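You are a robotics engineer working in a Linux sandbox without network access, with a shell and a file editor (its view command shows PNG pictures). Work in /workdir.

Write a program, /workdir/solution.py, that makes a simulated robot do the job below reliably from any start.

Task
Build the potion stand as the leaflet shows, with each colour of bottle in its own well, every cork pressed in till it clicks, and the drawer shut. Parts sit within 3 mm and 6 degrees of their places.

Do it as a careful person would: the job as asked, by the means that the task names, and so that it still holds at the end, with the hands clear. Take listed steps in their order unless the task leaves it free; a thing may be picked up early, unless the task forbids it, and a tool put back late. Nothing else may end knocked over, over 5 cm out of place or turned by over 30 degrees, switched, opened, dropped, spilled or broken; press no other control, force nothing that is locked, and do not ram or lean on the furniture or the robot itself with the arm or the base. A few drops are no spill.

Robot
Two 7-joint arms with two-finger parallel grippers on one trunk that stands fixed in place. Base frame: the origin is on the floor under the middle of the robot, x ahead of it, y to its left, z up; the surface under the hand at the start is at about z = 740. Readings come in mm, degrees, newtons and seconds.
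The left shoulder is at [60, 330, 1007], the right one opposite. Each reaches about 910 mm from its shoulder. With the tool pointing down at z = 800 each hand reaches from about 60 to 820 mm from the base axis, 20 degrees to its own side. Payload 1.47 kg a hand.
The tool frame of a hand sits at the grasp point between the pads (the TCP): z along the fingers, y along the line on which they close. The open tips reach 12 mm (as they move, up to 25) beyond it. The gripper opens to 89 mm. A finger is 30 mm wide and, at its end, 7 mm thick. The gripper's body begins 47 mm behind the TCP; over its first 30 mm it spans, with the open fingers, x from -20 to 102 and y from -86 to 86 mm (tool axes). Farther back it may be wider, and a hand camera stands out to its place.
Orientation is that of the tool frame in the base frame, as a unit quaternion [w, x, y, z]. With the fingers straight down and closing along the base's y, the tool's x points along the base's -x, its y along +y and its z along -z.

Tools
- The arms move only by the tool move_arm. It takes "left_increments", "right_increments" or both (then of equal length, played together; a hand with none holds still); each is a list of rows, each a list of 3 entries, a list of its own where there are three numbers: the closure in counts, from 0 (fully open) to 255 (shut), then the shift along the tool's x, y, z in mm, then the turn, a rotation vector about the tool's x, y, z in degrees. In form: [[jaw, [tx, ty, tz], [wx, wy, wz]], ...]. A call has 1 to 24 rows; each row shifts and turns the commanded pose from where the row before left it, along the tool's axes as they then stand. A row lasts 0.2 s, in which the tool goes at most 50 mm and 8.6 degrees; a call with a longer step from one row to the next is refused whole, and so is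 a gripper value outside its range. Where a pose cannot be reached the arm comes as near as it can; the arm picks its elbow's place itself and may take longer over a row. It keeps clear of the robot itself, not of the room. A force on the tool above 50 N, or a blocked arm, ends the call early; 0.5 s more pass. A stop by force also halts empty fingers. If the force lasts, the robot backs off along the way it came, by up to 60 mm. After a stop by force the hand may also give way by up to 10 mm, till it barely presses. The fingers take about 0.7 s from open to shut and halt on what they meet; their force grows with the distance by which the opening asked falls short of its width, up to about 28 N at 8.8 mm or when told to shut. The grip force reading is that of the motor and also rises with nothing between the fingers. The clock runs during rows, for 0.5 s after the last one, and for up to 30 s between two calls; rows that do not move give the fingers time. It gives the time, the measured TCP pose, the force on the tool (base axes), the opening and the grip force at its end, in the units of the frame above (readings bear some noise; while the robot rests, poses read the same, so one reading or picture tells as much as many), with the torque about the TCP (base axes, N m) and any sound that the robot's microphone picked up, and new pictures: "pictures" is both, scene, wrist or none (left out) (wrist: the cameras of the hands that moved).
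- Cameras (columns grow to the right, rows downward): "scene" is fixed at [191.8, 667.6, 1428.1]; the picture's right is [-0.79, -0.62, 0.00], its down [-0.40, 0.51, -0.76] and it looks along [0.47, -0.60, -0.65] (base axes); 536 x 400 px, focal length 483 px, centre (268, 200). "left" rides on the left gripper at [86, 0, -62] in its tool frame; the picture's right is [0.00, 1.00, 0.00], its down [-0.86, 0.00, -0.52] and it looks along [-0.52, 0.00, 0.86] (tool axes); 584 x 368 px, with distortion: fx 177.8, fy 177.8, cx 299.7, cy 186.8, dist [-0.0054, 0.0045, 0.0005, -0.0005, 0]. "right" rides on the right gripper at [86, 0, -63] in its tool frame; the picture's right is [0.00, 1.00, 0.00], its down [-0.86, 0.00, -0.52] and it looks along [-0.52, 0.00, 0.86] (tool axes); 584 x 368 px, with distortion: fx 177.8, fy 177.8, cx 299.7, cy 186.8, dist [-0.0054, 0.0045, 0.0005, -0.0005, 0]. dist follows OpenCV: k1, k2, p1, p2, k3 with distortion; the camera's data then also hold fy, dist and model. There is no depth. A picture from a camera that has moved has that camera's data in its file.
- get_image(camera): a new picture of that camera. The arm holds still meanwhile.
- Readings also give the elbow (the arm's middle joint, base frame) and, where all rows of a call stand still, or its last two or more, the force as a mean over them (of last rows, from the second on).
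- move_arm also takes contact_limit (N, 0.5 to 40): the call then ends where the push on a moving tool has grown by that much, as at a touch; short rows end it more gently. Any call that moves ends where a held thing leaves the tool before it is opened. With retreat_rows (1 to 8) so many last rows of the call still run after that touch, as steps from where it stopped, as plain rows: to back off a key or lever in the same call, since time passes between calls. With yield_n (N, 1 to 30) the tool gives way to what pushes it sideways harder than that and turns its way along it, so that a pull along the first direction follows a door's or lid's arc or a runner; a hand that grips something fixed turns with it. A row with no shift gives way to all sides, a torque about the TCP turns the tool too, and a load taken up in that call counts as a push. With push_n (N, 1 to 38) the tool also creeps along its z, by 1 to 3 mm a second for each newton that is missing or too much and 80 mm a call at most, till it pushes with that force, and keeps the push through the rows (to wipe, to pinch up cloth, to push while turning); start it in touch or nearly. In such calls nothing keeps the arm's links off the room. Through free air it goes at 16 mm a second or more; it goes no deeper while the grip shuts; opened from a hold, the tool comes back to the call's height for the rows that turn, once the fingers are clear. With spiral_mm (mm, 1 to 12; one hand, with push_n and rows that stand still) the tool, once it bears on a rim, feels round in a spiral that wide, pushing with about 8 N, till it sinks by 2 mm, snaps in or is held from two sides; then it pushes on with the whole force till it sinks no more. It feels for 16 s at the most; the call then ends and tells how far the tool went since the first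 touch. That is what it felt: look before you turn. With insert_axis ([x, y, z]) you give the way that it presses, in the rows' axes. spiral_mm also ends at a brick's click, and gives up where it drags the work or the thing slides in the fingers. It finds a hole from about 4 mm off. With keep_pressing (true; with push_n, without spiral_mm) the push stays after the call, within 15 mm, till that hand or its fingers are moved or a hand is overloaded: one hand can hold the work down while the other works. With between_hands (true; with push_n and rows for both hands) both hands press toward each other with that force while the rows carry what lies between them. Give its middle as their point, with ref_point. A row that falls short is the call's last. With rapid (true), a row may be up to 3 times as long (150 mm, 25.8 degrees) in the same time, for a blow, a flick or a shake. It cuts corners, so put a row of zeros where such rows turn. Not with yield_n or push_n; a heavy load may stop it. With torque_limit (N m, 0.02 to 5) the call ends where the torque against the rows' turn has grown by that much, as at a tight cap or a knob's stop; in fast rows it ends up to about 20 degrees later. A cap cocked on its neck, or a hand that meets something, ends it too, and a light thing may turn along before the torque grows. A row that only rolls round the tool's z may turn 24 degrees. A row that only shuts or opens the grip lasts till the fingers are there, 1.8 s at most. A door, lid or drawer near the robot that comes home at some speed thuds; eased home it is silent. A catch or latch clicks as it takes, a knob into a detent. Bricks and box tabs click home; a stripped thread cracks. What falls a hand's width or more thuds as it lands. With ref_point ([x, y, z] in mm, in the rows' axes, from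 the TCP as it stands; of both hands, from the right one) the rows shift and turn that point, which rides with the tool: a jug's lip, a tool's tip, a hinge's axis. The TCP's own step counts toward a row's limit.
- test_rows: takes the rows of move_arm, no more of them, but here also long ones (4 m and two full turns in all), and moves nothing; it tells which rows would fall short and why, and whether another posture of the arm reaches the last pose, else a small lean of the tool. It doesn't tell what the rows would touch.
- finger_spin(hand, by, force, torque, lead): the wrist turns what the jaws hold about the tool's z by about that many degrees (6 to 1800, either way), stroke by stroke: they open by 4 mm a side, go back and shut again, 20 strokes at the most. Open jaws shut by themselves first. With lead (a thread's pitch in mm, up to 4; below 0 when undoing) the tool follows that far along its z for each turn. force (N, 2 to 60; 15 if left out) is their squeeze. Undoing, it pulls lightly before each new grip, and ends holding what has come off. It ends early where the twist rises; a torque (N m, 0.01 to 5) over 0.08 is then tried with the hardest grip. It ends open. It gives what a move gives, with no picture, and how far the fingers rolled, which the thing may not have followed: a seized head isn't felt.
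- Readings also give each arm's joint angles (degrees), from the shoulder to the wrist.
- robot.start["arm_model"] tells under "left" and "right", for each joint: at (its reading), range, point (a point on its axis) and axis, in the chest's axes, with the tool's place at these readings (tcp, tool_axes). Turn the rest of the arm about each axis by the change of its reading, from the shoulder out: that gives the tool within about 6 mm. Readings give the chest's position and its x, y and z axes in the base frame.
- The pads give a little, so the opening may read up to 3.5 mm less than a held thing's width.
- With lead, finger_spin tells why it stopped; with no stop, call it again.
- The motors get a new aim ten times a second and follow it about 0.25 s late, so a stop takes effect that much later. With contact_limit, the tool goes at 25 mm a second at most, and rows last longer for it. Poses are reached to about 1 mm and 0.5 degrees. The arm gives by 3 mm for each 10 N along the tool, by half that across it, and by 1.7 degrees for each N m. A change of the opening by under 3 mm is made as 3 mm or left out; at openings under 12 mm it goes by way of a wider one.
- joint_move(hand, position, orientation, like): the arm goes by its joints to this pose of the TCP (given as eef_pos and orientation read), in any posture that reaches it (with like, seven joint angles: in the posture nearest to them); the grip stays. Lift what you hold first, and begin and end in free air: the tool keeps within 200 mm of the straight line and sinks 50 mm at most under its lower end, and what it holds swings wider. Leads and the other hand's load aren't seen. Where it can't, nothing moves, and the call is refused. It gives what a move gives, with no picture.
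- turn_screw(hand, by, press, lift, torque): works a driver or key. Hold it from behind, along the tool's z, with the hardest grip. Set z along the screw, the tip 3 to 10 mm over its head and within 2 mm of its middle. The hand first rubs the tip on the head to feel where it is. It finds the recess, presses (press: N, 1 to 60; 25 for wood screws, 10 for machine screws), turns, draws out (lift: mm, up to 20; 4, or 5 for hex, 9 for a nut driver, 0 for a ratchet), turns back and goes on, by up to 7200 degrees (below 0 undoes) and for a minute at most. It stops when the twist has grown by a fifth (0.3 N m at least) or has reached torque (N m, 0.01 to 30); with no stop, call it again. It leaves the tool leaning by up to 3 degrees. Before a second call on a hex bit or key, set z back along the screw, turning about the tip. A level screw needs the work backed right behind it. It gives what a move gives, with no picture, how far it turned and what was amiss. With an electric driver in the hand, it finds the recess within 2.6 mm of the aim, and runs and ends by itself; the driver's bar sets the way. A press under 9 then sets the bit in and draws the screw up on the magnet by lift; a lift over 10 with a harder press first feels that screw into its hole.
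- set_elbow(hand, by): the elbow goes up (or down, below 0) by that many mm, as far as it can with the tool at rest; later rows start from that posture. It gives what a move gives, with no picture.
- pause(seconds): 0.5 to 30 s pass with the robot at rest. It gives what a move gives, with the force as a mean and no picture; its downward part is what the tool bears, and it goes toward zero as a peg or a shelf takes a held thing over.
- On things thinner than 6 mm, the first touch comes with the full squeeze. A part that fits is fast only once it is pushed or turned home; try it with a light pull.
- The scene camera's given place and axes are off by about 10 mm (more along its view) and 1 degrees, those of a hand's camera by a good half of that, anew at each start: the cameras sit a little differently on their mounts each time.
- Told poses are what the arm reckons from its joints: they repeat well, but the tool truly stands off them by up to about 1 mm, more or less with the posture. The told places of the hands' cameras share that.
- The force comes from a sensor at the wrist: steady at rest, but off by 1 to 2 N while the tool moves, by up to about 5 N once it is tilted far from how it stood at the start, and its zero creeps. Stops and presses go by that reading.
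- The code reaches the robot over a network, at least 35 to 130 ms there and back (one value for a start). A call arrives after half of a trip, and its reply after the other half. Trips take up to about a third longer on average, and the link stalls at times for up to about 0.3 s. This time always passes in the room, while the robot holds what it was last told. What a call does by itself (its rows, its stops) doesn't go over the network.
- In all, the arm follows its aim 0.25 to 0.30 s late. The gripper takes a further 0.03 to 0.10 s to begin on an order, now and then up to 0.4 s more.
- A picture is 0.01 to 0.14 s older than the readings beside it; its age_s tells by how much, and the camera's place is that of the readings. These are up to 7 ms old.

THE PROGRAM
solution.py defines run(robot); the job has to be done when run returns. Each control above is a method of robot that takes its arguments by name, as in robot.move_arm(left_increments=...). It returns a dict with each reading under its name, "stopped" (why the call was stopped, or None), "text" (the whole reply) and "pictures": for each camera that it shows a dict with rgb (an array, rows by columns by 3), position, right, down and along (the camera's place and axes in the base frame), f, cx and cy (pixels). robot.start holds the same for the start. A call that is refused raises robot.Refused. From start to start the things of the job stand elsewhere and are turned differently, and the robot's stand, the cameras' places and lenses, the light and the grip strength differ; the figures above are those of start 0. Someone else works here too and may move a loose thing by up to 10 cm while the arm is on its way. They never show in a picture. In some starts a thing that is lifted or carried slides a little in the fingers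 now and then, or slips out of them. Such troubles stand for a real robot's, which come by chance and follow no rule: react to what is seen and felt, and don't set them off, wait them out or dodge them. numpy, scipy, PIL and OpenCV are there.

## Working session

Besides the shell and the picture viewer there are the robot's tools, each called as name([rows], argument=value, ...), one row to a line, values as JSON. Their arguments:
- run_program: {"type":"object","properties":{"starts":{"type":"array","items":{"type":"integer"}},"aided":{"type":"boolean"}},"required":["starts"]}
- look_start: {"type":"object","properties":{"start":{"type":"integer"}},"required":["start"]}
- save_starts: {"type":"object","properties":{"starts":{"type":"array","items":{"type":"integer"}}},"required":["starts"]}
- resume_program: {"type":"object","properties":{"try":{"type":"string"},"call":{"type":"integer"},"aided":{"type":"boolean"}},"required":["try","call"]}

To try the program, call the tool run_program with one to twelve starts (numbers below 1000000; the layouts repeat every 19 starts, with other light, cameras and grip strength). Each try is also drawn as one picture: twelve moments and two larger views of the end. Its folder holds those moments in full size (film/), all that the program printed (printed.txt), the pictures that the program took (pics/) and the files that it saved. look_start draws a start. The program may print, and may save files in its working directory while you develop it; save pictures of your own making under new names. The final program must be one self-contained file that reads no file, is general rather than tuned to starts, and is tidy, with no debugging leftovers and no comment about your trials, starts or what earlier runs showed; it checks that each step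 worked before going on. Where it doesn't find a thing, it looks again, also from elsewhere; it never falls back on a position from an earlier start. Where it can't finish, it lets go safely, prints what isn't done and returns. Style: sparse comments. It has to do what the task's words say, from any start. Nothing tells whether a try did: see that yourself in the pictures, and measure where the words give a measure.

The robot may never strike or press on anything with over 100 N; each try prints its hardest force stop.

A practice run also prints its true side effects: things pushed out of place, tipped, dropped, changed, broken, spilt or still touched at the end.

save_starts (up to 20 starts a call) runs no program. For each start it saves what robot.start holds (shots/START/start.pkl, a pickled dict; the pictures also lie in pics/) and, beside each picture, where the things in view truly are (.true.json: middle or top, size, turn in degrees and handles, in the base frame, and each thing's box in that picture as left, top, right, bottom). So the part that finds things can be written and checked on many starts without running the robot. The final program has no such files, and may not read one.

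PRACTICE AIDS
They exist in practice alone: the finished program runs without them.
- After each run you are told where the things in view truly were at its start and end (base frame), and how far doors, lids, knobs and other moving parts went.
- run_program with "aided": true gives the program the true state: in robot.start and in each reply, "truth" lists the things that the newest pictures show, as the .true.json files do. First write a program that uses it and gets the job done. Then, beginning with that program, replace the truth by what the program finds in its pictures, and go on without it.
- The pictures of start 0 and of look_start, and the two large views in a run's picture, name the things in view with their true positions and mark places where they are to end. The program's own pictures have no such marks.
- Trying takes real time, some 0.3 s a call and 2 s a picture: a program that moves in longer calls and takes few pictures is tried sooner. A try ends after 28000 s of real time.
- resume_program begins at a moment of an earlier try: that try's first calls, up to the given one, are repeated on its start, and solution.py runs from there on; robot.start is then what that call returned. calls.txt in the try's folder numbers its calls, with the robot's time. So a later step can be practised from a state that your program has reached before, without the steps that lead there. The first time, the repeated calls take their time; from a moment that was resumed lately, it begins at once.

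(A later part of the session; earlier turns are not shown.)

```bash
cd /workdir && cat src/80_build.py
```

```text
# ---------------------------------------------------------------- the job

WELLS = {"yellow": (14, 20, 78), "pink": (14, -20, 78), "green": (-28, 0, 38), "red": (-28, 36, 38),
         "blue": (-28, -36, 38)}
TINTS = {"yellow": (0.2, -1.05), "pink": (0.62, 0.3), "red": (1.0, -0.06), "green": (-0.58, -0.78),
         "blue": (-0.27, 0.62)}
WOOD = (0.17, -0.16)
BENCH = np.r_[patch((-260, 110), (-380, 420), 30),
              patch((130, 200), (220, 420), 30), patch((130, 200), (-380, -220), 30)]
HOLDERS = [(0, 0, BASE_THICKNESS), (30, 135, 7.5), (30, -135, 7.5), (-145, -260, 9), (-70, -260, 9), (80, -255, 0)]
WIDE = (4, 3, 2, 1.5, 1.2)

JOINTS = {SIDE: [(-30, 0, -7.5), (32, 0, -7.5)], LOWER_SHELF: [(0, 62, 0), (0, -62, 0)],
          UPPER_SHELF: [(0, 62, 0), (0, -62, 0)], SIGN: [(0, 62, 0), (0, -62, 0)],
          DRAWER: [(23, 58, 16), (23, -58, 16)], BOTTLE: [(0, 0, 0)], CORK: [(0, 0, -8)]}
PLAY = {BASE: (0.5, 0.5, 0.3, 0.05, 0.05, 0.3), SIDE: (0.5, 0.5, 0.3, 0.5, 0.2, 0.4),
        LOWER_SHELF: (0.6, 0.6, 0.3, 0.2, 0.4, 0.4), UPPER_SHELF: (0.6, 0.8, 0.3, 0.2, 0.4, 0.4),
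        SIGN: (0.6, 1.5, 0.4, 0.3, 2, 0.4), DRAWER: (1, 0.7, 0.3, 0.2, 0.2, 0.5),
        BOTTLE: (0.8, 0.9, 0.4, 1.5, 1.5, 0.01), CORK: (1.2, 1.2, 0.7, 1.5, 1.5, 0.01)}


class Builder(World):
    def __init__(self, robot):
        super().__init__(robot)
        self.base = Thing("base", BASE)
        self.sides = [Thing(name, SIDE, (0.27, 0.4), shift(0, y, 0), [self.base], 7.5)
                      for name, y in (("left side", 62), ("right side", -62))]
        self.shelves = [Thing("three-well shelf", LOWER_SHELF, WOOD, shift(-28, 0, 33.5), self.sides, 12),
                        Thing("two-well shelf", UPPER_SHELF, WOOD, shift(14, 0, 73.5), self.sides, 12)]
        self.sign = Thing("sign", SIGN, (0.085, -0.1), shift(42.5, 0, 138), self.sides, 22)
        self.drawer = Thing("drawer", DRAWER, (-0.35, -0.35), shift(-26.7, 0, 0), self.sides, 46)
        self.bottles = [Thing(f"{colour} bottle", BOTTLE, TINTS[colour], shift(*p), [self.shelves[p[0] > 0]], 6)
                        for colour, p in WELLS.items()]
        self.corks = [Thing(f"cork of the {b.name}", CORK, (0.27, -0.31), b.seat @ shift(z=45.5), [b], 8.2)
                      for b in self.bottles]
        self.parts = [*self.sides, *self.shelves, self.sign, self.drawer, *self.bottles, *self.corks]
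        self.things += [self.base, *self.parts]
        self.base.placed = self.base.done = True
        self.stance, self.fingers = None, []

    def calibrate(self):
        """Aligns each camera on its own fingers and finds the mat; says if all that was seen well."""
        self.fingers, views, aligned = [], [], True
        for hand in self.hands:
            fingers = []
            for opening in 18, 50, 89:
                hand.open(opening)
                fingers.append(finger_fit(hand, hand.snapshot()))
            aligned &= align_camera(hand, fingers) > 0.5
            self.fingers += fingers
            views.append(self.view(hand, hand.picture))
        board = find_board(views)
        log("calibrate", aligned, board and board.support)
        if aligned and board and board.support > 0.62:
            self.board.pose, self.board.lost = board.pose, False
        return not self.board.lost

    def get_bearings(self):
        for turned in 20, -40, 40, -20:
            if self.calibrate():
                return
            for hand in self.hands:
                hand.line(moved(hand.aimed, (-30, 0, 25)) @ spin("z", turned))
        raise Trouble("the mat with the kit isn't to be found")

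    def take_stock(self):
        """Checks which parts are in their holders on the mat, and finds the others."""
        for thing, holder in zip(self.things[1:], HOLDERS):
            thing.pose, thing.lost = self.board.pose @ shift(*holder), False
        views = list(self.survey(carry(self.board.pose, BENCH)))
        known = [t for t in self.things if not t.lost]
        fits = [Fit(t.shape, t.pose, [2, 2, 1, 0.3, 0.3, 0.5], views=views) for t in known]
        Problem(views + [f.views[0] for f in self.fingers], fits + self.fingers, mounts=True).solve(WIDE)
        for t, f in zip(known, fits):
            t.pose, t.lost = f.pose, bool(t in self.parts and f.support < 0.5)
        log("stock", [round(f.support, 2) for f in fits], self.board.pose[:3, 3])
        if fits[known.index(self.base)].support < 0.5:
            self.base.pose = self.fit_stand(views, [self.base], self.solids([self.base])).pose
        for group in [t for t in self.parts if t.lost and t not in self.corks], self.corks:
            search = Search(self, views, carry(self.board.pose, (-30, 20, 0)), 430)
            for thing in group:
                search.find(thing)

    def target(self, thing):
        """Where a part belongs, going by the parts that take it."""
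        R, p = self.base.pose[:3, :3], thing.seat[:3, 3]
        if len(thing.hosts) == 1:
            host = thing.hosts[0]
            return frame(carry(host.pose @ inv(host.seat), p), R)
        mouth = np.array([-25, 0, 16] if thing is self.drawer else [0, 0, thing.depth])
        left, right = (carry(side.pose, p + mouth) for side in thing.hosts)
        y = unit(np.cross(R[:, 2], np.cross(left - right, R[:, 2])))
        R = np.c_[np.cross(y, R[:, 2]), y, R[:, 2]]
        return frame((left + right) / 2 - R @ mouth, R)

    def goal(self, thing):
        """The pose in which a hand lets a part go, and the way by which it comes there."""
        T = self.target(thing)
        if thing is self.drawer:
            return T @ shift(-26.5, 0, 0.9), -32 * T[:3, 0]
        return T @ shift(z=3.5 * (thing.shape is CORK)), (thing.depth + 12) * UP

    def stand(self):
        return [t for t in self.things if t.placed]

    def holder(self, thing):
        return next((h for h in self.hands if h.load is thing), None)

    def lose(self, thing):
        if not self.holder(thing):
            self.doubted.append(thing.pose)
            thing.lost = True

    def loose(self):
        return [t for t in self.parts if not t.placed and not t.lost]

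    # -------------------------------------------------------------- looking

    def seek(self, thing):
        """Looks for a lost part: round its last place first, then all over the bench."""
        bench, searches = carry(self.board.pose, BENCH), []
        areas = [] if thing.pose is None else [(thing.pose[:3, 3], 110)]
        for centre, half in areas + [(bench.mean(0), 470)]:
            points = patch(span(centre[0], half), span(centre[1], half), 10 + half / 16, self.board.pose[2, 3])
            stages, views = (2, 4, 6) if thing.shape in ROUND else (4,), []
            for view in self.survey(points[points[:, 0] > bench[:, 0].min() - 30], 3.5 if half < 200 else 2.5):
                views.append(view)
                if len(views) in stages and half < 200 and Search(self, views, centre, half + 30).find(thing):
                    return
            searches += [Search(self, views, centre, half + 30)] * bool(views)
            if views and searches[-1].find(thing):
                return
        last_resorts = [(s, Search.anywhere) for s in searches[:1]] + [(s, Search.faintly) for s in searches[::-1]]
        if not any(search.find(thing, way) for search, way in last_resorts):
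            thing.pose, thing.tries = None, thing.tries + 9
            raise Trouble(f"the {thing.name} isn't to be found")

    def confirm(self, thing, view):
        """Checks in a close view that a loose part is still there, and brings its pose up to date.

        Less is asked of the view where a part was doubted before and then found in the same place."""
        others, doubts = grown(self.solids([thing]), 1), self.doubts(thing.pose)
        for slack in (1, 4):
            fit = Fit(thing.shape, thing.pose, np.array([1.5 * slack, 1.5 * slack, 0.4, 0.5, 0.5, 3 * slack]))
            if slack > 1:
                fit.scatter([view], others)
            view.wobble = Unknown([0.3, 0.3, 0.3, 0.05, 0.05, 0.05])
            Problem([view], [fit], others).solve()
            log("confirm", fit.support, int(fit.seen), fit.x)
            if fit.support > 0.5 - 0.07 * min(doubts, 3) and fit.seen > 10:
                rival = thing.shape in ROUND and Search(self, [view], fit.pose[:3, 3], 10).rival(thing, fit)
                thing.pose = (rival or fit).pose
                if rival:
                    raise Trouble(f"the {thing.name} is turned otherwise than was thought")
                return
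        self.lose(thing)
        raise Trouble(f"the {thing.name} isn't where it was")

    def fit_stand(self, views, parts, others):
        """The stand as one rigid body that is level on the mat."""
        shape = compound([(t.shape, t.seat) for t in parts])
        height, tries = self.board.pose[2, 3] + BASE_THICKNESS, []
        level = shift(*self.base.pose[:2, 3], height) @ spin("z", yaw_of(self.base.pose))

        def starts():
            yield from ((level, slack) for slack in (1, 3, 9))
            if max(t[0] for t in tries) < 0.5:
                seeds = sweep(views, shape, [level @ spin("z", a) for a in range(-40, 41, 4)], 110, 4, others, 120)
                yield from ((seed, 4) for _, seed in seeds[:3])

        for start, slack in starts():
            fit = Fit(shape, start, [slack, slack, 0.7, 0.1, 0.1, slack / 2])
            for view in views:
                view.wobble = Unknown(np.repeat((0.8, 0.2), 3))
            if slack > 1:
                fit.scatter(views, others)
            Problem(views, [fit], others).solve(WIDE)
            tries.append((fit.support - 0.005 * slack - 0.1 * (start is not level), fit, [v.wobble for v in views]))
            if fit.support > 0.65:
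                break
        _, fit, wobbles = max(tries, key=lambda t: t[0])
        for view, wobble in zip(views, wobbles):
            view.wobble = wobble
        return fit

    def fit_part(self, views, thing, others):
        """A part near where it is thought to be; in the fingers it may have slid down and turned."""
        hand = self.holder(thing)
        if hand:
            anchor = hand.pose @ shift(z=tip_reach(hand.width) - 8)
            down = -unit(UP - hand.pose[2, 1] * hand.pose[:3, 1])
            fits = [Fit(thing.shape, thing.pose, [1.5, 0.6, 1.5, 1, 3, 1], anchor)]
            fits += [Fit(thing.shape, moved(thing.pose, slid * down), [2.5, 0.6, 2.5, 1, 6, 1], anchor)
                     for slid in range(0, 26, 5)]
        else:
            free = np.array([1, 0.1, 0, 0, 0, 0.1] if thing is self.drawer else [1.0] * 6)
            fits = [Fit(thing.shape, self.target(thing), 0.1 + slack * free) for slack in (1, 3, 8)]
        for k, fit in enumerate(fits):
            if k:
                fit.scatter(views, others, 4, 200)
            Problem(views, [fit], others, steady=True).solve()
            if fits[0].support > 0.7:
                break
        log("  part", np.array([100 * f.support for f in fits]).astype(int))
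        for fit in fits:
            short = (self.target(thing) - fit.pose)[:3, 3]
            sunk = np.linalg.norm(short) < 40 and short @ unit(self.goal(thing)[1]) > 3.5
            if sunk or (hand and not hand.pinches(placed(thing.shape.boxes, fit.pose))):
                fit.support = 0.0
        size = np.ptp(corners(thing.shape.boxes), axis=0).max()

        def merit(fit):
            far = gap(fit.pose, thing.pose)[0]
            odds = 0.04 * (fit is fits[0]) - 0.003 * far - 0.3 * (far / size) ** 2
            return fit.support * fit.seen / (fit.seen + 8) + odds

        return max(fits, key=merit)

    def measure(self, thing):
        """Fits the stand part by part, and with it one that is held or was just let go; says if that was seen."""
        views = [self.look(h) for h in self.hands]
        hand, parts = self.holder(thing), [t for t in self.stand() if t is not thing]
        others = grown(self.solids(parts + [thing]), 0.6)
        whole = self.fit_stand(views, parts, joined(others, grown(thing.boxes(), 2)))
        if whole.support < 0.4:
            log("no stand", whole.support, whole.x)
            raise Trouble("the stand isn't where it was")
        for part in parts:
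            part.pose = whole.pose @ part.seat
        fit = self.fit_part(views, thing, joined(others, whole.boxes()))
        fits = [Fit(t.shape, t.pose, PLAY[t.shape], t.pose) for t in parts]
        Problem(views, fits + [fit], others).solve((2, 1.5, 1.2, 1.2))
        log("measure", whole.support, int(whole.seen), fit.support, int(fit.seen), whole.x, untwist(inv(fit.anchor) @ fit.pose @ inv(thing.pose) @ fit.anchor))
        for part, f in zip(parts, fits):
            part.pose = f.pose
        if fit.support < 0.42:
            return False
        thing.pose = fit.pose
        if hand:
            hand.grip = inv(hand.pose) @ thing.pose
        return True

    def watch(self, hand, thing, final=None, afresh=True):
        """Brings a hand's camera to where it best shows a part against its seat.

        If the other hand holds the part, final is that hand's pose at the seat."""
        mate, at = self.other(hand), thing.pose
        pose, obstacles = mate.pose, joined(self.obstacles(), mate.solid())
        hand.open(30)
        if final is not None:
            swept = [placed(mate.boxes(mate.opening + 16, mate.opening), T) for T in (final, final @ shift(z=-45))]
            obstacles = joined(obstacles, *swept)
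            pose = moved(final, (self.engagement(thing) + 3) * unit(self.goal(thing)[1]))
            at = pose @ mate.grip
        fits = [Fit(t.shape, T, [3, 3, 3, 2, 2, 2]) for t, T in [(thing, at)] + [(h, h.pose) for h in thing.hosts]]
        joints = list(zip(carry(at, JOINTS[thing.shape]), fits[1:] * 2))
        weights = np.ones(3) - 0.8 * unit(self.goal(thing)[1]) ** 2 * (final is not None)
        others, own = self.solids([thing, *thing.hosts]), self.lens(mate, pose)
        own.blockers, blockers = mate.own_blockers(pose), placed(mate.boxes(), pose)

        def cost(T):
            lens = self.lens(hand, T)
            lens.blockers = joined(lens.blockers, blockers)
            return 4 * max(0.4, Problem([own, lens], fits, others).doubt(joints, weights))

        best = np.inf, None, None
        if not afresh and self.clearance(hand, hand.q, hand.boxes(), obstacles) > 14:
            best = cost(hand.pose), None, None
        options = self.viewpoints(hand, np.mean([p for p, _ in joints], 0), obstacles, 20)
        options = [(cost(T) + 0.3 + 0.6 * (1 + T[2, 2]), T) for T in options
                   if best[0] > 2.1 and not hand.failed_near(T)
                   and not (afresh and gap(T @ hand.camera, hand.pose @ hand.camera)[0] < 70)]
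        for least, T in sorted(options, key=lambda o: o[0]):
            q = self.reachable(hand, T, 20, obstacles) if least < best[0] - 0.1 else None
            if q is not None and least + hand.chain.strain(q)[0] / 3 < best[0] and self.route(hand, T, q):
< truncated lines 278-412 >
...ld, taker, grip, self.board.pose[2, 3], self.obstacles([thing]))
                 for _, grip in self.takers(giver, hold, thing)[:5])
        give, take = next((pair for pair in pairs if pair), (None, None))
        if give is None:
            return False
        log("hand over", tell(give), tell(take), take.grip.seats)
        self.approach(give, give.pose, give.q[0])
        self.stance = take
        taker.open(take.opening)
        self.travel(taker, take.off, take.q[1], may_park=False)
        fit = self.fit_part([self.look(h) for h in self.hands], thing, self.solids([thing]))
        log("held", fit.support, untwist(inv(thing.pose) @ fit.pose))
        if fit.support > 0.42:
            thing.pose, giver.grip = fit.pose, inv(giver.pose) @ fit.pose
        self.grasp(thing, take, thing.pose @ inv(take.at), giver.solid())
        self.release(give)
        return True

    @staticmethod
    def release(stance):
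        hand = stance.hand
        hand.let_go()
        hand.open(max(stance.opening, hand.opening + 4))
        hand.go(hand.aimed @ shift(z=-45), 10)

    def set_down(self, stance):
        hand, thing = stance.hand, stance.hand.load
        log("set down", tell(stance), stance.at[:3, 3])
        goal = moved(stance.at @ inv(hand.grip), stance.rise * UP)
        self.approach(stance, moved(goal, stance.way), stance.q[2])
        hand.line(moved(goal, -3 * UP), 2.5, contact_limit=2.5)
        self.release(stance)
        thing.lost = True

    def drag(self, thing):
        """Draws a part that no grip reaches toward free room, under the shut fingertips; says if there was a way."""
        boxes, solids, obstacles = thing.boxes(), self.solids([thing]), self.obstacles([thing])
        above = corners(boxes).mean(0) + 200 * UP
        top = above - min(200, first_hit(above, -UP[None], boxes)[0]) * UP

        def room(way):
            gaps = [box_gap(placed(boxes, frame(way * t)), solids) for t in (0.15, 0.4, 0.7, 1)]
            return gaps[-1] + 3 * min(0, *gaps) + min(0, carry(inv(self.board.pose), top + way)[0] + 170)

        for way in sorted([turn("z", a) @ (45, 0, 0) for a in range(0, 360, 15)], key=room, reverse=True)[:6]:
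            _, stance = best_stance([Stance(hand, touch, frame(top), way, obstacles, [2])
                                     for hand, touch in product(self.hands, TOUCHES)])
            if stance and room(way) > 0:
                hand = stance.hand
                log("drag", thing.name, tell(stance), top, way, room(way))
                hand.open(0)
                self.approach(stance, stance.off, stance.q[1])
                self.confirm(thing, self.look(hand))
                thing.lost, thing.moves = True, thing.moves + 1
                if not hand.line(moved(stance.pose, -5 * UP), 3, contact_limit=2):
                    hand.line(moved(hand.aimed, -2.3 * UP))
                    hand.line(moved(hand.aimed, way), 1.9, contact_limit=7)
                hand.go(hand.aimed @ shift(z=-45))
                return True
        return False

    def insert(self, stance):
        """Lines the held part up by eye, then feels for its seat with light touches."""
        hand, thing = stance.hand, stance.hand.load
        log("insert", tell(stance))
        variant, out, engaged = inv(self.goal(thing)[0]) @ stance.at, unit(stance.way), self.engagement(thing)

        def final():
            return self.goal(thing)[0] @ variant @ inv(hand.grip)

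        before = moved(final(), stance.way)
        higher = self.straight(hand, stance.q[2], before, moved(before, 15 * UP), hand.boxes(), stance.obstacles, 0)
        self.approach(stance, *((before, stance.q[2]) if higher is None else (moved(before, 15 * UP), higher)))
        idle = hand.force
        for attempt in range(6):
            if attempt % 2 == 0:
                self.watch(self.other(hand), thing, final(), afresh=attempt > 0)
            if not self.measure(thing):
                self.watch(self.other(hand), thing, final())
                self.measure(thing)
            for _ in range(3):
                if box_gap(placed(hand.boxes(), final()), self.around_seat(thing)) < -1:
                    raise Trouble(f"the {thing.name} has shifted too far in the fingers")
                hover = moved(final(), (engaged + 4) * out)
                distance, angle = gap(hand.pose, hover)
                if distance < 2.5 and angle < 1.5:
                    break
                if distance > 45:
                    raise Trouble("the stand has been moved")
                if distance > 8:
                    hand.go(moved(hover, 7 * out), 5, contact_limit=6)
                hand.line(hover, 3, contact_limit=4)
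                self.measure(thing)
            if self.feel(hand, final(), out, engaged, attempt, idle):
                if not self.measure(thing) or self.deep_enough(thing, inv(variant), out):
                    return
            hand.go(moved(hand.aimed, (engaged + 4 - (hand.aimed - final())[:3, 3] @ out) * out), 5)
        hand.seats = thing.shape is SIDE and not hand.failed_near(stance.pose)
        raise Trouble(f"the {thing.name} won't go in")

    def deep_enough(self, thing, variant, out):
        short = carry(thing.pose @ variant - self.goal(thing)[0], JOINTS[thing.shape]) @ out
        log("short", short)
        return short.max() < 3

    def feel(self, hand, goal, out, level, attempt, idle):
        """Light touches on a widening spiral. Each keeps the depth gained so far, and gives way to a sideways push."""
        thing, top = hand.load, level
        step = 0.22 + attempt * (0.14 if thing.shape in ROUND else 0.07)
        for k in range(6):
            radius, angle = step * np.sqrt(k), 2.4 * (k + 6 * attempt)
            a, b, c = radius * np.array([np.cos(angle), np.sin(angle), 0.5 * np.sin(2.2 * angle)])
            nudge = (0, a, b / 2, 0, 0, 0) if thing is self.drawer else (a, b, 0, 0, 0, c)
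            for _ in range(3):
                nudged = goal @ hand.grip @ twist(nudge) @ inv(hand.grip)
                hand.go(moved(nudged, (level + 3) * out))
                aside = np.cross(out, np.cross(hand.force - idle, out))
                log("aside", aside)
                if np.linalg.norm(aside) < 1.3:
                    break
                goal = moved(goal, np.clip(0.3 * aside, -0.8, 0.8))
            if hand.line(moved(nudged, 1.0 * out), 0.95, contact_limit=2 if thing is self.drawer else 3):
                hand.line(moved(nudged, (-5.5 if thing.shape is CORK else -1.5) * out), 1, contact_limit=5)
            log("peck", untwist(inv(self.goal(thing)[0]) @ thing.pose), hand.force - idle, bool(hand.stopped), *sound(hand))
            level = min(top, (hand.pose[:3, 3] - goal[:3, 3]) @ out)
            if level < -4:
                hand.seats = False
                hand.go(moved(goal, (top + 4) * out), 5)
                raise Trouble(f"the {thing.name} met nothing at its seat")
            if level < min(2.2, top - 1):
                return True
        return False

    def shove(self, thing, out, room):
        """Pushes a part home with the shut fingers; says if it clicked."""
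        target, obstacles = self.target(thing), self.around_seat(thing)
        options = [s for hand, grip in product(self.hands, PUSHES[thing.shape])
                   for s in stances(hand, grip, thing.shape, target, room * out, obstacles, [2])]
        _, stance = best_stance(options, 4)
        if stance is None:
            raise Trouble(f"no way to push the {thing.name}")
        hand, clicks = stance.hand, stance.hand.clicks
        log("shove", tell(stance))
        hand.open(0)
        self.approach(stance, moved(stance.pose, room * out), stance.q[2])
        if thing is self.drawer:
            hand.line(moved(stance.pose, -0.7 * out), 2, contact_limit=10)
            log("pushed", hand.pose[:3, 3] - stance.pose[:3, 3], hand.force, hand.stopped, sound(hand))
        elif not hand.line(moved(stance.pose, -6 * out), 2, contact_limit=3) and gap(hand.pose, stance.pose)[0] < 7:
            log("touch", hand.pose[:3, 3] - stance.pose[:3, 3], hand.force, sound(hand))
            hand.press(-out, 46)
        hand.go(moved(stance.pose, 12 * out))
        hand.go(hand.aimed @ shift(z=-35))
        hand.open(30)
        return hand.clicks > clicks

    # -------------------------------------------------------------- the steps

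    def move_aside(self, thing):
        detour = self.detour(thing)
        if detour:
            self.pick(thing, detour.pick)
            self.set_down(detour.put)
            thing.moves += 1
        return detour is not None

    @staticmethod
    def held_grip(hand):
        return Grip(inv(hand.grip) @ shift(z=tip_reach(hand.width)), hand.width, 0, hand.seats)

    def carry_on(self, hand):
        """Seats the held part; if this grip won't do for that, hands it over or sets it down."""
        thing = hand.load
        _, put = best_stance(stances(hand, self.held_grip(hand), thing.shape, *self.goal(thing),
                                     self.around_seat(thing), (9, 4)))
        if put and hand.seats:
            self.seat(thing, put)
        elif thing.shape in ROUND:
            self.put_away(hand)
        elif not self.hand_over(hand):
            self.seat(thing, put) if put else self.put_away(hand)

    def fetch(self, thing):
        """Picks a loose part up, or first moves what hinders that."""
        hindering = self.in_the_way(thing) + (self.shut_in() if thing.shape not in ROUND else [])
        for other in hindering:
            if other.moves < 3 and (self.move_aside(other) or (other.shape is CORK and self.drag(other))):
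                return
        plan = self.plan(thing)
        if plan.pick:
            self.pick(thing, plan.pick)
            self.seat(thing, plan.put)
            return
        if (thing.shape in ROUND or (thing is self.drawer and thing.pose[2, 2] > 0.95)) and self.move_aside(thing):
            return
        stance = None if thing.shape in ROUND else self.relay(thing)
        if stance:
            self.pick(thing, stance)
        elif thing.shape is BOTTLE or not self.drag(thing):
            gaps = {t: box_gap(t.boxes(), thing.boxes(), 60) for t in self.loose() if t is not thing and t.moves < 3}
            if not any(self.move_aside(t) for t in sorted(gaps, key=gaps.get)[:2] if gaps[t] < 60):
                thing.lost, thing.tries = True, thing.tries + 6
                raise Trouble(f"no grip for the {thing.name}")

    def advance(self, thing):
        """Takes a part one stage nearer to its seat."""
        holder = next((h for h in self.hands if h.load), None)
        if holder:
            return self.carry_on(holder) if holder.load is thing else self.put_away(holder)
        if thing.placed:
            return self.settle(thing)
        if thing.shape is CORK:
            self.choose_cork(thing)
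        missing = next((t for t in self.parts if t.lost and t.pose is not None), thing)
        return self.seek(missing) if missing.lost else self.fetch(thing)

    def choose_cork(self, cork):
        """Any cork fits any bottle: takes the handiest of those that lie about."""
        corks = [c for c in self.loose() if c.shape is CORK]
        if corks:
            best = min(corks, key=lambda c: self.plan(cork, c.pose, [c]).cost)
            cork.pose, cork.lost, best.pose, best.lost = best.pose, best.lost, cork.pose, cork.lost

    def put_away(self, hand):
        """Sets the held part down as it rests best, or else just as it is held."""
        thing, obstacles = hand.load, self.obstacles([hand.load])
        places, lowest = list(self.free_places(thing)), corners(thing.boxes()).min(0)[2]
        height = self.board.pose[2, 3] + 0.5 + thing.pose[2, 3] - lowest
        as_held = [frame((*poses[0][:2, 3], height), thing.pose[:3, :3]) for poses in places]
        twins = [spin("z", a) for a in range(0, 360, 30 if thing.shape in ROUND else 360)]
        groups = [[pose @ twin for pose in poses for twin in twins] for poses in places] + [as_held]
        for rises, poses in product(((0, 1.5, 4), (10, 25)), groups):
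            options = [Stance(hand, self.held_grip(hand), at, 30 * UP, obstacles, (9, 4), rises) for at in poses]
            _, stance = best_stance(options)
            if stance:
                return self.set_down(stance)
        raise Trouble(f"no place to set the {thing.name} down")

    def seat(self, thing, stance):
        self.insert(stance)
        self.release(stance)
        thing.pose, thing.placed = self.goal(thing)[0], True

    def sits(self, thing):
        error = untwist(inv(self.target(thing)) @ thing.pose)
        log("sits", thing.name, error)
        return np.linalg.norm(error[:3]) < 2.2 and np.linalg.norm(error[3:5]) < 5

    def settle(self, thing):
        """Pushes a part home where it needs that, and checks that it sits."""
        if thing is self.drawer:
            self.shove(thing, -self.base.pose[:3, 0], 36)
        if thing.shape is CORK and self.shove(thing, UP, 14):
            thing.pose, thing.done = self.target(thing), True
            return
        for hand in None, *self.hands:
            if hand:
                self.watch(hand, thing)
            seen = self.measure(thing)
            if seen and self.sits(thing):
                thing.done = thing.shape is not CORK
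                thing.tries += 4 * (not thing.done)
                return
        thing.placed, thing.lost = seen and thing is self.drawer, not seen
        raise Trouble(f"the {thing.name} doesn't sit right")

    def finish(self, thing):
        while not thing.done and thing.tries < 30 and all(host.done for host in thing.hosts):
            thing.tries, self.stance = thing.tries + 1, None
            try:
                self.advance(thing)
            except Exception as trouble:
                print(trouble)
                log("TROUBLE", trouble, type(trouble) is not Trouble and _tb.format_exc())
                thing.tries += 1
                if self.stance:
                    self.stance.hand.failures.append(self.stance.pose)

    def build(self):
        self.get_bearings()
        self.take_stock()
        for thing in self.parts:
            self.finish(thing)

    def leave(self):
        """Sets down what the hands hold, at worst on whatever is under them, and takes them clear."""
        for way, hand in product((self.put_away, self.put_away, Hand.lower), self.hands):
            if hand.load:
                with suppress(Trouble):
                    way(hand)
        if not self.board.lost:
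            self.park(*self.hands, *self.hands)


def run(robot):
    builder = Builder(robot)
    try:
        builder.build()
    except Trouble as trouble:
        print(trouble)
    finally:
        builder.leave()
    undone = [thing.name for thing in builder.parts if not thing.done]
    print("Not in place: " + ", ".join(undone) if undone else "The potion stand is built.")
```

```bash
cd /workdir && sed -n 270,415p src/80_build.py
```

```text
            best = cost(hand.pose), None, None
        options = self.viewpoints(hand, np.mean([p for p, _ in joints], 0), obstacles, 20)
        options = [(cost(T) + 0.3 + 0.6 * (1 + T[2, 2]), T) for T in options
                   if best[0] > 2.1 and not hand.failed_near(T)
                   and not (afresh and gap(T @ hand.camera, hand.pose @ hand.camera)[0] < 70)]
        for least, T in sorted(options, key=lambda o: o[0]):
            q = self.reachable(hand, T, 20, obstacles) if least < best[0] - 0.1 else None
            if q is not None and least + hand.chain.strain(q)[0] / 3 < best[0] and self.route(hand, T, q):
                best = least + hand.chain.strain(q)[0] / 3, T, q
        log("watch", best[0], best[2])
        if best[1] is not None:
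            try:
                self.travel(hand, *best[1:], may_park=False)
            except Trouble:
                hand.failures.append(best[1])
                raise

    # -------------------------------------------------------------- planning

    def engagement(self, thing):
        """How far the hand carries a part into its seat."""
        return np.linalg.norm(self.goal(thing)[1]) - 12 - 3.5 * (thing.shape is CORK)

    def around_seat(self, thing, ignore=()):
        return self.obstacles([thing, *ignore, *thing.hosts[:thing.shape is CORK]])

    def plan(self, thing, start=None, ignore=()):
        start = thing.pose if start is None else start
        holds = product(self.hands, [grip for grip in GRIPS[thing.shape] if grip.seats])
        return Transfer(holds, thing.shape, start, *self.goal(thing), self.obstacles([thing, *ignore]),
                        self.around_seat(thing, ignore))

    def free_places(self, thing):
        """Yields the poses in which a part can be set down on the mat, place by place; the handiest first."""
        porch = box((-150, 75), span(0, 95), (0, 50), self.base.pose)
        solids = joined(self.solids([thing]), porch)
        radius = np.ptp(corners(thing.shape.boxes), axis=0).max() / 2
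        P = carry(self.board.pose, patch((-170, 60), span(0, 320), 20))
        room = point_gaps(P + 3 * UP, solids).min(1) - radius
        ways = [np.linalg.norm(P - p, axis=1) for p in (carry(self.base.pose, (-120, 0, 0)), thing.pose[:3, 3])]
        rests = resting(thing)[:1 + (thing.shape is BOTTLE)]
        if thing.shape is CORK and thing.pose[2, 2] < -0.7:
            rests = [shift(z=13.5) @ spin("y", 125)]
        for rest in rests:
            turns, taken = [spin("z", a) @ rest for a in range(0, 360, 45)], []
            for p in P[np.argsort(ways[0] + ways[1] / 2 - 6 * np.minimum(room, 35))]:
                if len(taken) < 6 and all(np.linalg.norm(p - other) > 70 for other in taken):
                    poses = [moved(T, p + 0.5 * UP) for T in turns]
                    poses = [T for T in poses if box_gap(placed(thing.shape.boxes, T), solids) > 5]
                    if poses:
                        taken.append(p)
                        yield poses[:1] if thing.shape is BOTTLE and rest[2, 2] > 0.9 else poses

    def detour(self, thing):
        """A transfer to a place from which the part can be seated; None if there is none."""
        obstacles = self.obstacles([thing])
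        holds = list(dict.fromkeys((s.hand, s.grip) for s in islice(self.picks(thing, obstacles), 40)))
        for poses in self.free_places(thing) if holds else ():
            options = []
            for pose in poses:
                there = Transfer(holds, thing.shape, thing.pose, pose, 30 * UP, obstacles, obstacles)
                if there.pick:
                    options.append((there.cost + min(20, self.plan(thing, pose).cost), there))
            if options:
                return min(options, key=lambda o: o[0])[1]
        return None

    def takers(self, giver, hold, thing):
        """The grips by which the other hand can take a part out of this hold, each with its cost of seating it."""
        taker, seat, options = self.other(giver), (*self.goal(thing), self.around_seat(thing)), []
        for grip, twin in product(GRIPS[thing.shape], alike(thing.shape, np.eye(4))):
            turned = Grip(twin @ grip.pose @ shift(z=tip_reach(grip.width)), grip.width, grip.cost, grip.seats)
            if box_gap(turned.swept(taker, 12), hold.swept(giver, 9)) > 5:
                puts = stances(taker, grip, thing.shape, *seat, (9, 4)) if grip.seats else []
                options.append((min(best_stance(puts, 1)[0], 12 + grip.cost + 3 * grip.seats), turned))
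        return sorted(options, key=lambda o: o[0])

    def picks(self, thing, obstacles):
        """Yields the stances in which a hand can take a loose part, the best first."""
        more = ASKEW[thing.shape] if thing.shape in ROUND and abs(thing.pose[2, 2]) < 0.7 else []
        options = [s for hand, grip in product(self.hands, GRIPS[thing.shape] + more)
                   for s in pick_ups(hand, grip, thing.shape, thing.pose, obstacles)[:3]]
        return (s for s in sorted(options, key=lambda s: s.cost) if s.q is not None)

    def relay(self, thing):
        """The best way to pick a part up for handing it over, or None. The tips may touch what it lies on."""
        costs = [(2 * s.cost + s.strain / 2 + cost, s)
                 for s in islice(self.picks(thing, placed(self.obstacles([thing]), shift(z=-1.6))), 12)
                 for cost, _ in self.takers(s.hand, s.grip, thing)[:1]]
        return min(costs, key=lambda c: c[0], default=(0, None))[1]

    def shut_in(self):
        """Bottles and corks near the stand that no hand could take once it is built."""
        built = joined(*[placed(t.shape.boxes, self.base.pose @ t.seat) for t in self.parts if t.shape is not CORK])
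        return [t for t in self.loose() if t.shape in ROUND and gap(t.pose, self.base.pose)[0] < 170
                and not any(self.picks(t, joined(self.obstacles(self.loose()), grown(built, 5))))]

    def in_the_way(self, thing):
        """Loose parts that lie on the way to a part's seat."""
        goal, way = self.goal(thing)
        path = joined(*[placed(thing.shape.boxes, moved(goal, way * t)) for t in (0, 0.5, 1)])
        return [t for t in self.loose() if t is not thing and box_gap(t.boxes(), path) < 4]

    # -------------------------------------------------------------- handling

    def approach(self, stance, pose, q):
        self.stance = stance
        self.make_room(stance.hand, stance.q)
        self.travel(stance.hand, pose, q)

    def pick(self, thing, stance):
        hand, believed = stance.hand, thing.pose
        log("pick", thing.name, tell(stance))
        hand.open(stance.opening)
        self.approach(stance, stance.off, stance.q[1])
        self.confirm(thing, self.look(hand))
        self.grasp(thing, stance, thing.pose @ inv(believed), stance.obstacles)
        hand.go(moved(hand.aimed, stance.way), 6)

    def grasp(self, thing, stance, correction, obstacles):
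        hand, grip, goal = stance.hand, stance.grip, correction @ stance.pose
        if box_gap(placed(hand.boxes(stance.opening, grip.width), goal), obstacles) < -0.5:
            raise Trouble(f"the {thing.name} lies otherwise than was thought")
        hand.go(goal @ shift(z=-32))
        if not hand.line(goal, contact_limit=6) and gap(hand.pose, goal)[0] > 4:
            hand.line(goal @ shift(z=-45))
            self.lose(thing)
            raise Trouble(f"the fingers met something at the {thing.name}")
        hand.open(0)
        log("closed", hand.opening, grip.width, untwist(inv(goal) @ hand.pose), hand.force, *sound(hand))
        if not max(grip.width - 4, 0.3 * grip.width) < hand.opening < grip.width + 2.5:
            hand.open(stance.opening + 4)
            hand.line(goal @ shift(z=-45))
            self.lose(thing)
            raise Trouble(f"the fingers missed the {thing.name}")
        slip = untwist(inv(correction @ stance.at @ grip.pose) @ hand.pose) * (1, 0, 1, 0, 1, 0)
        thing.pose = hand.pose @ inv(grip.pose @ twist(slip))
        hand.take(thing, grip.seats)

    def hand_over(self, giver):
        """Passes the held part to the other hand; says whether there was a way."""
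        thing, taker, hold = giver.load, self.other(giver), self.held_grip(giver)
        pairs = (meeting(giver, hold, taker, grip, self.board.pose[2, 3], self.obstacles([thing]))
                 for _, grip in self.takers(giver, hold, thing)[:5])
        give, take = next((pair for pair in pairs if pair), (None, None))
        if give is None:
```

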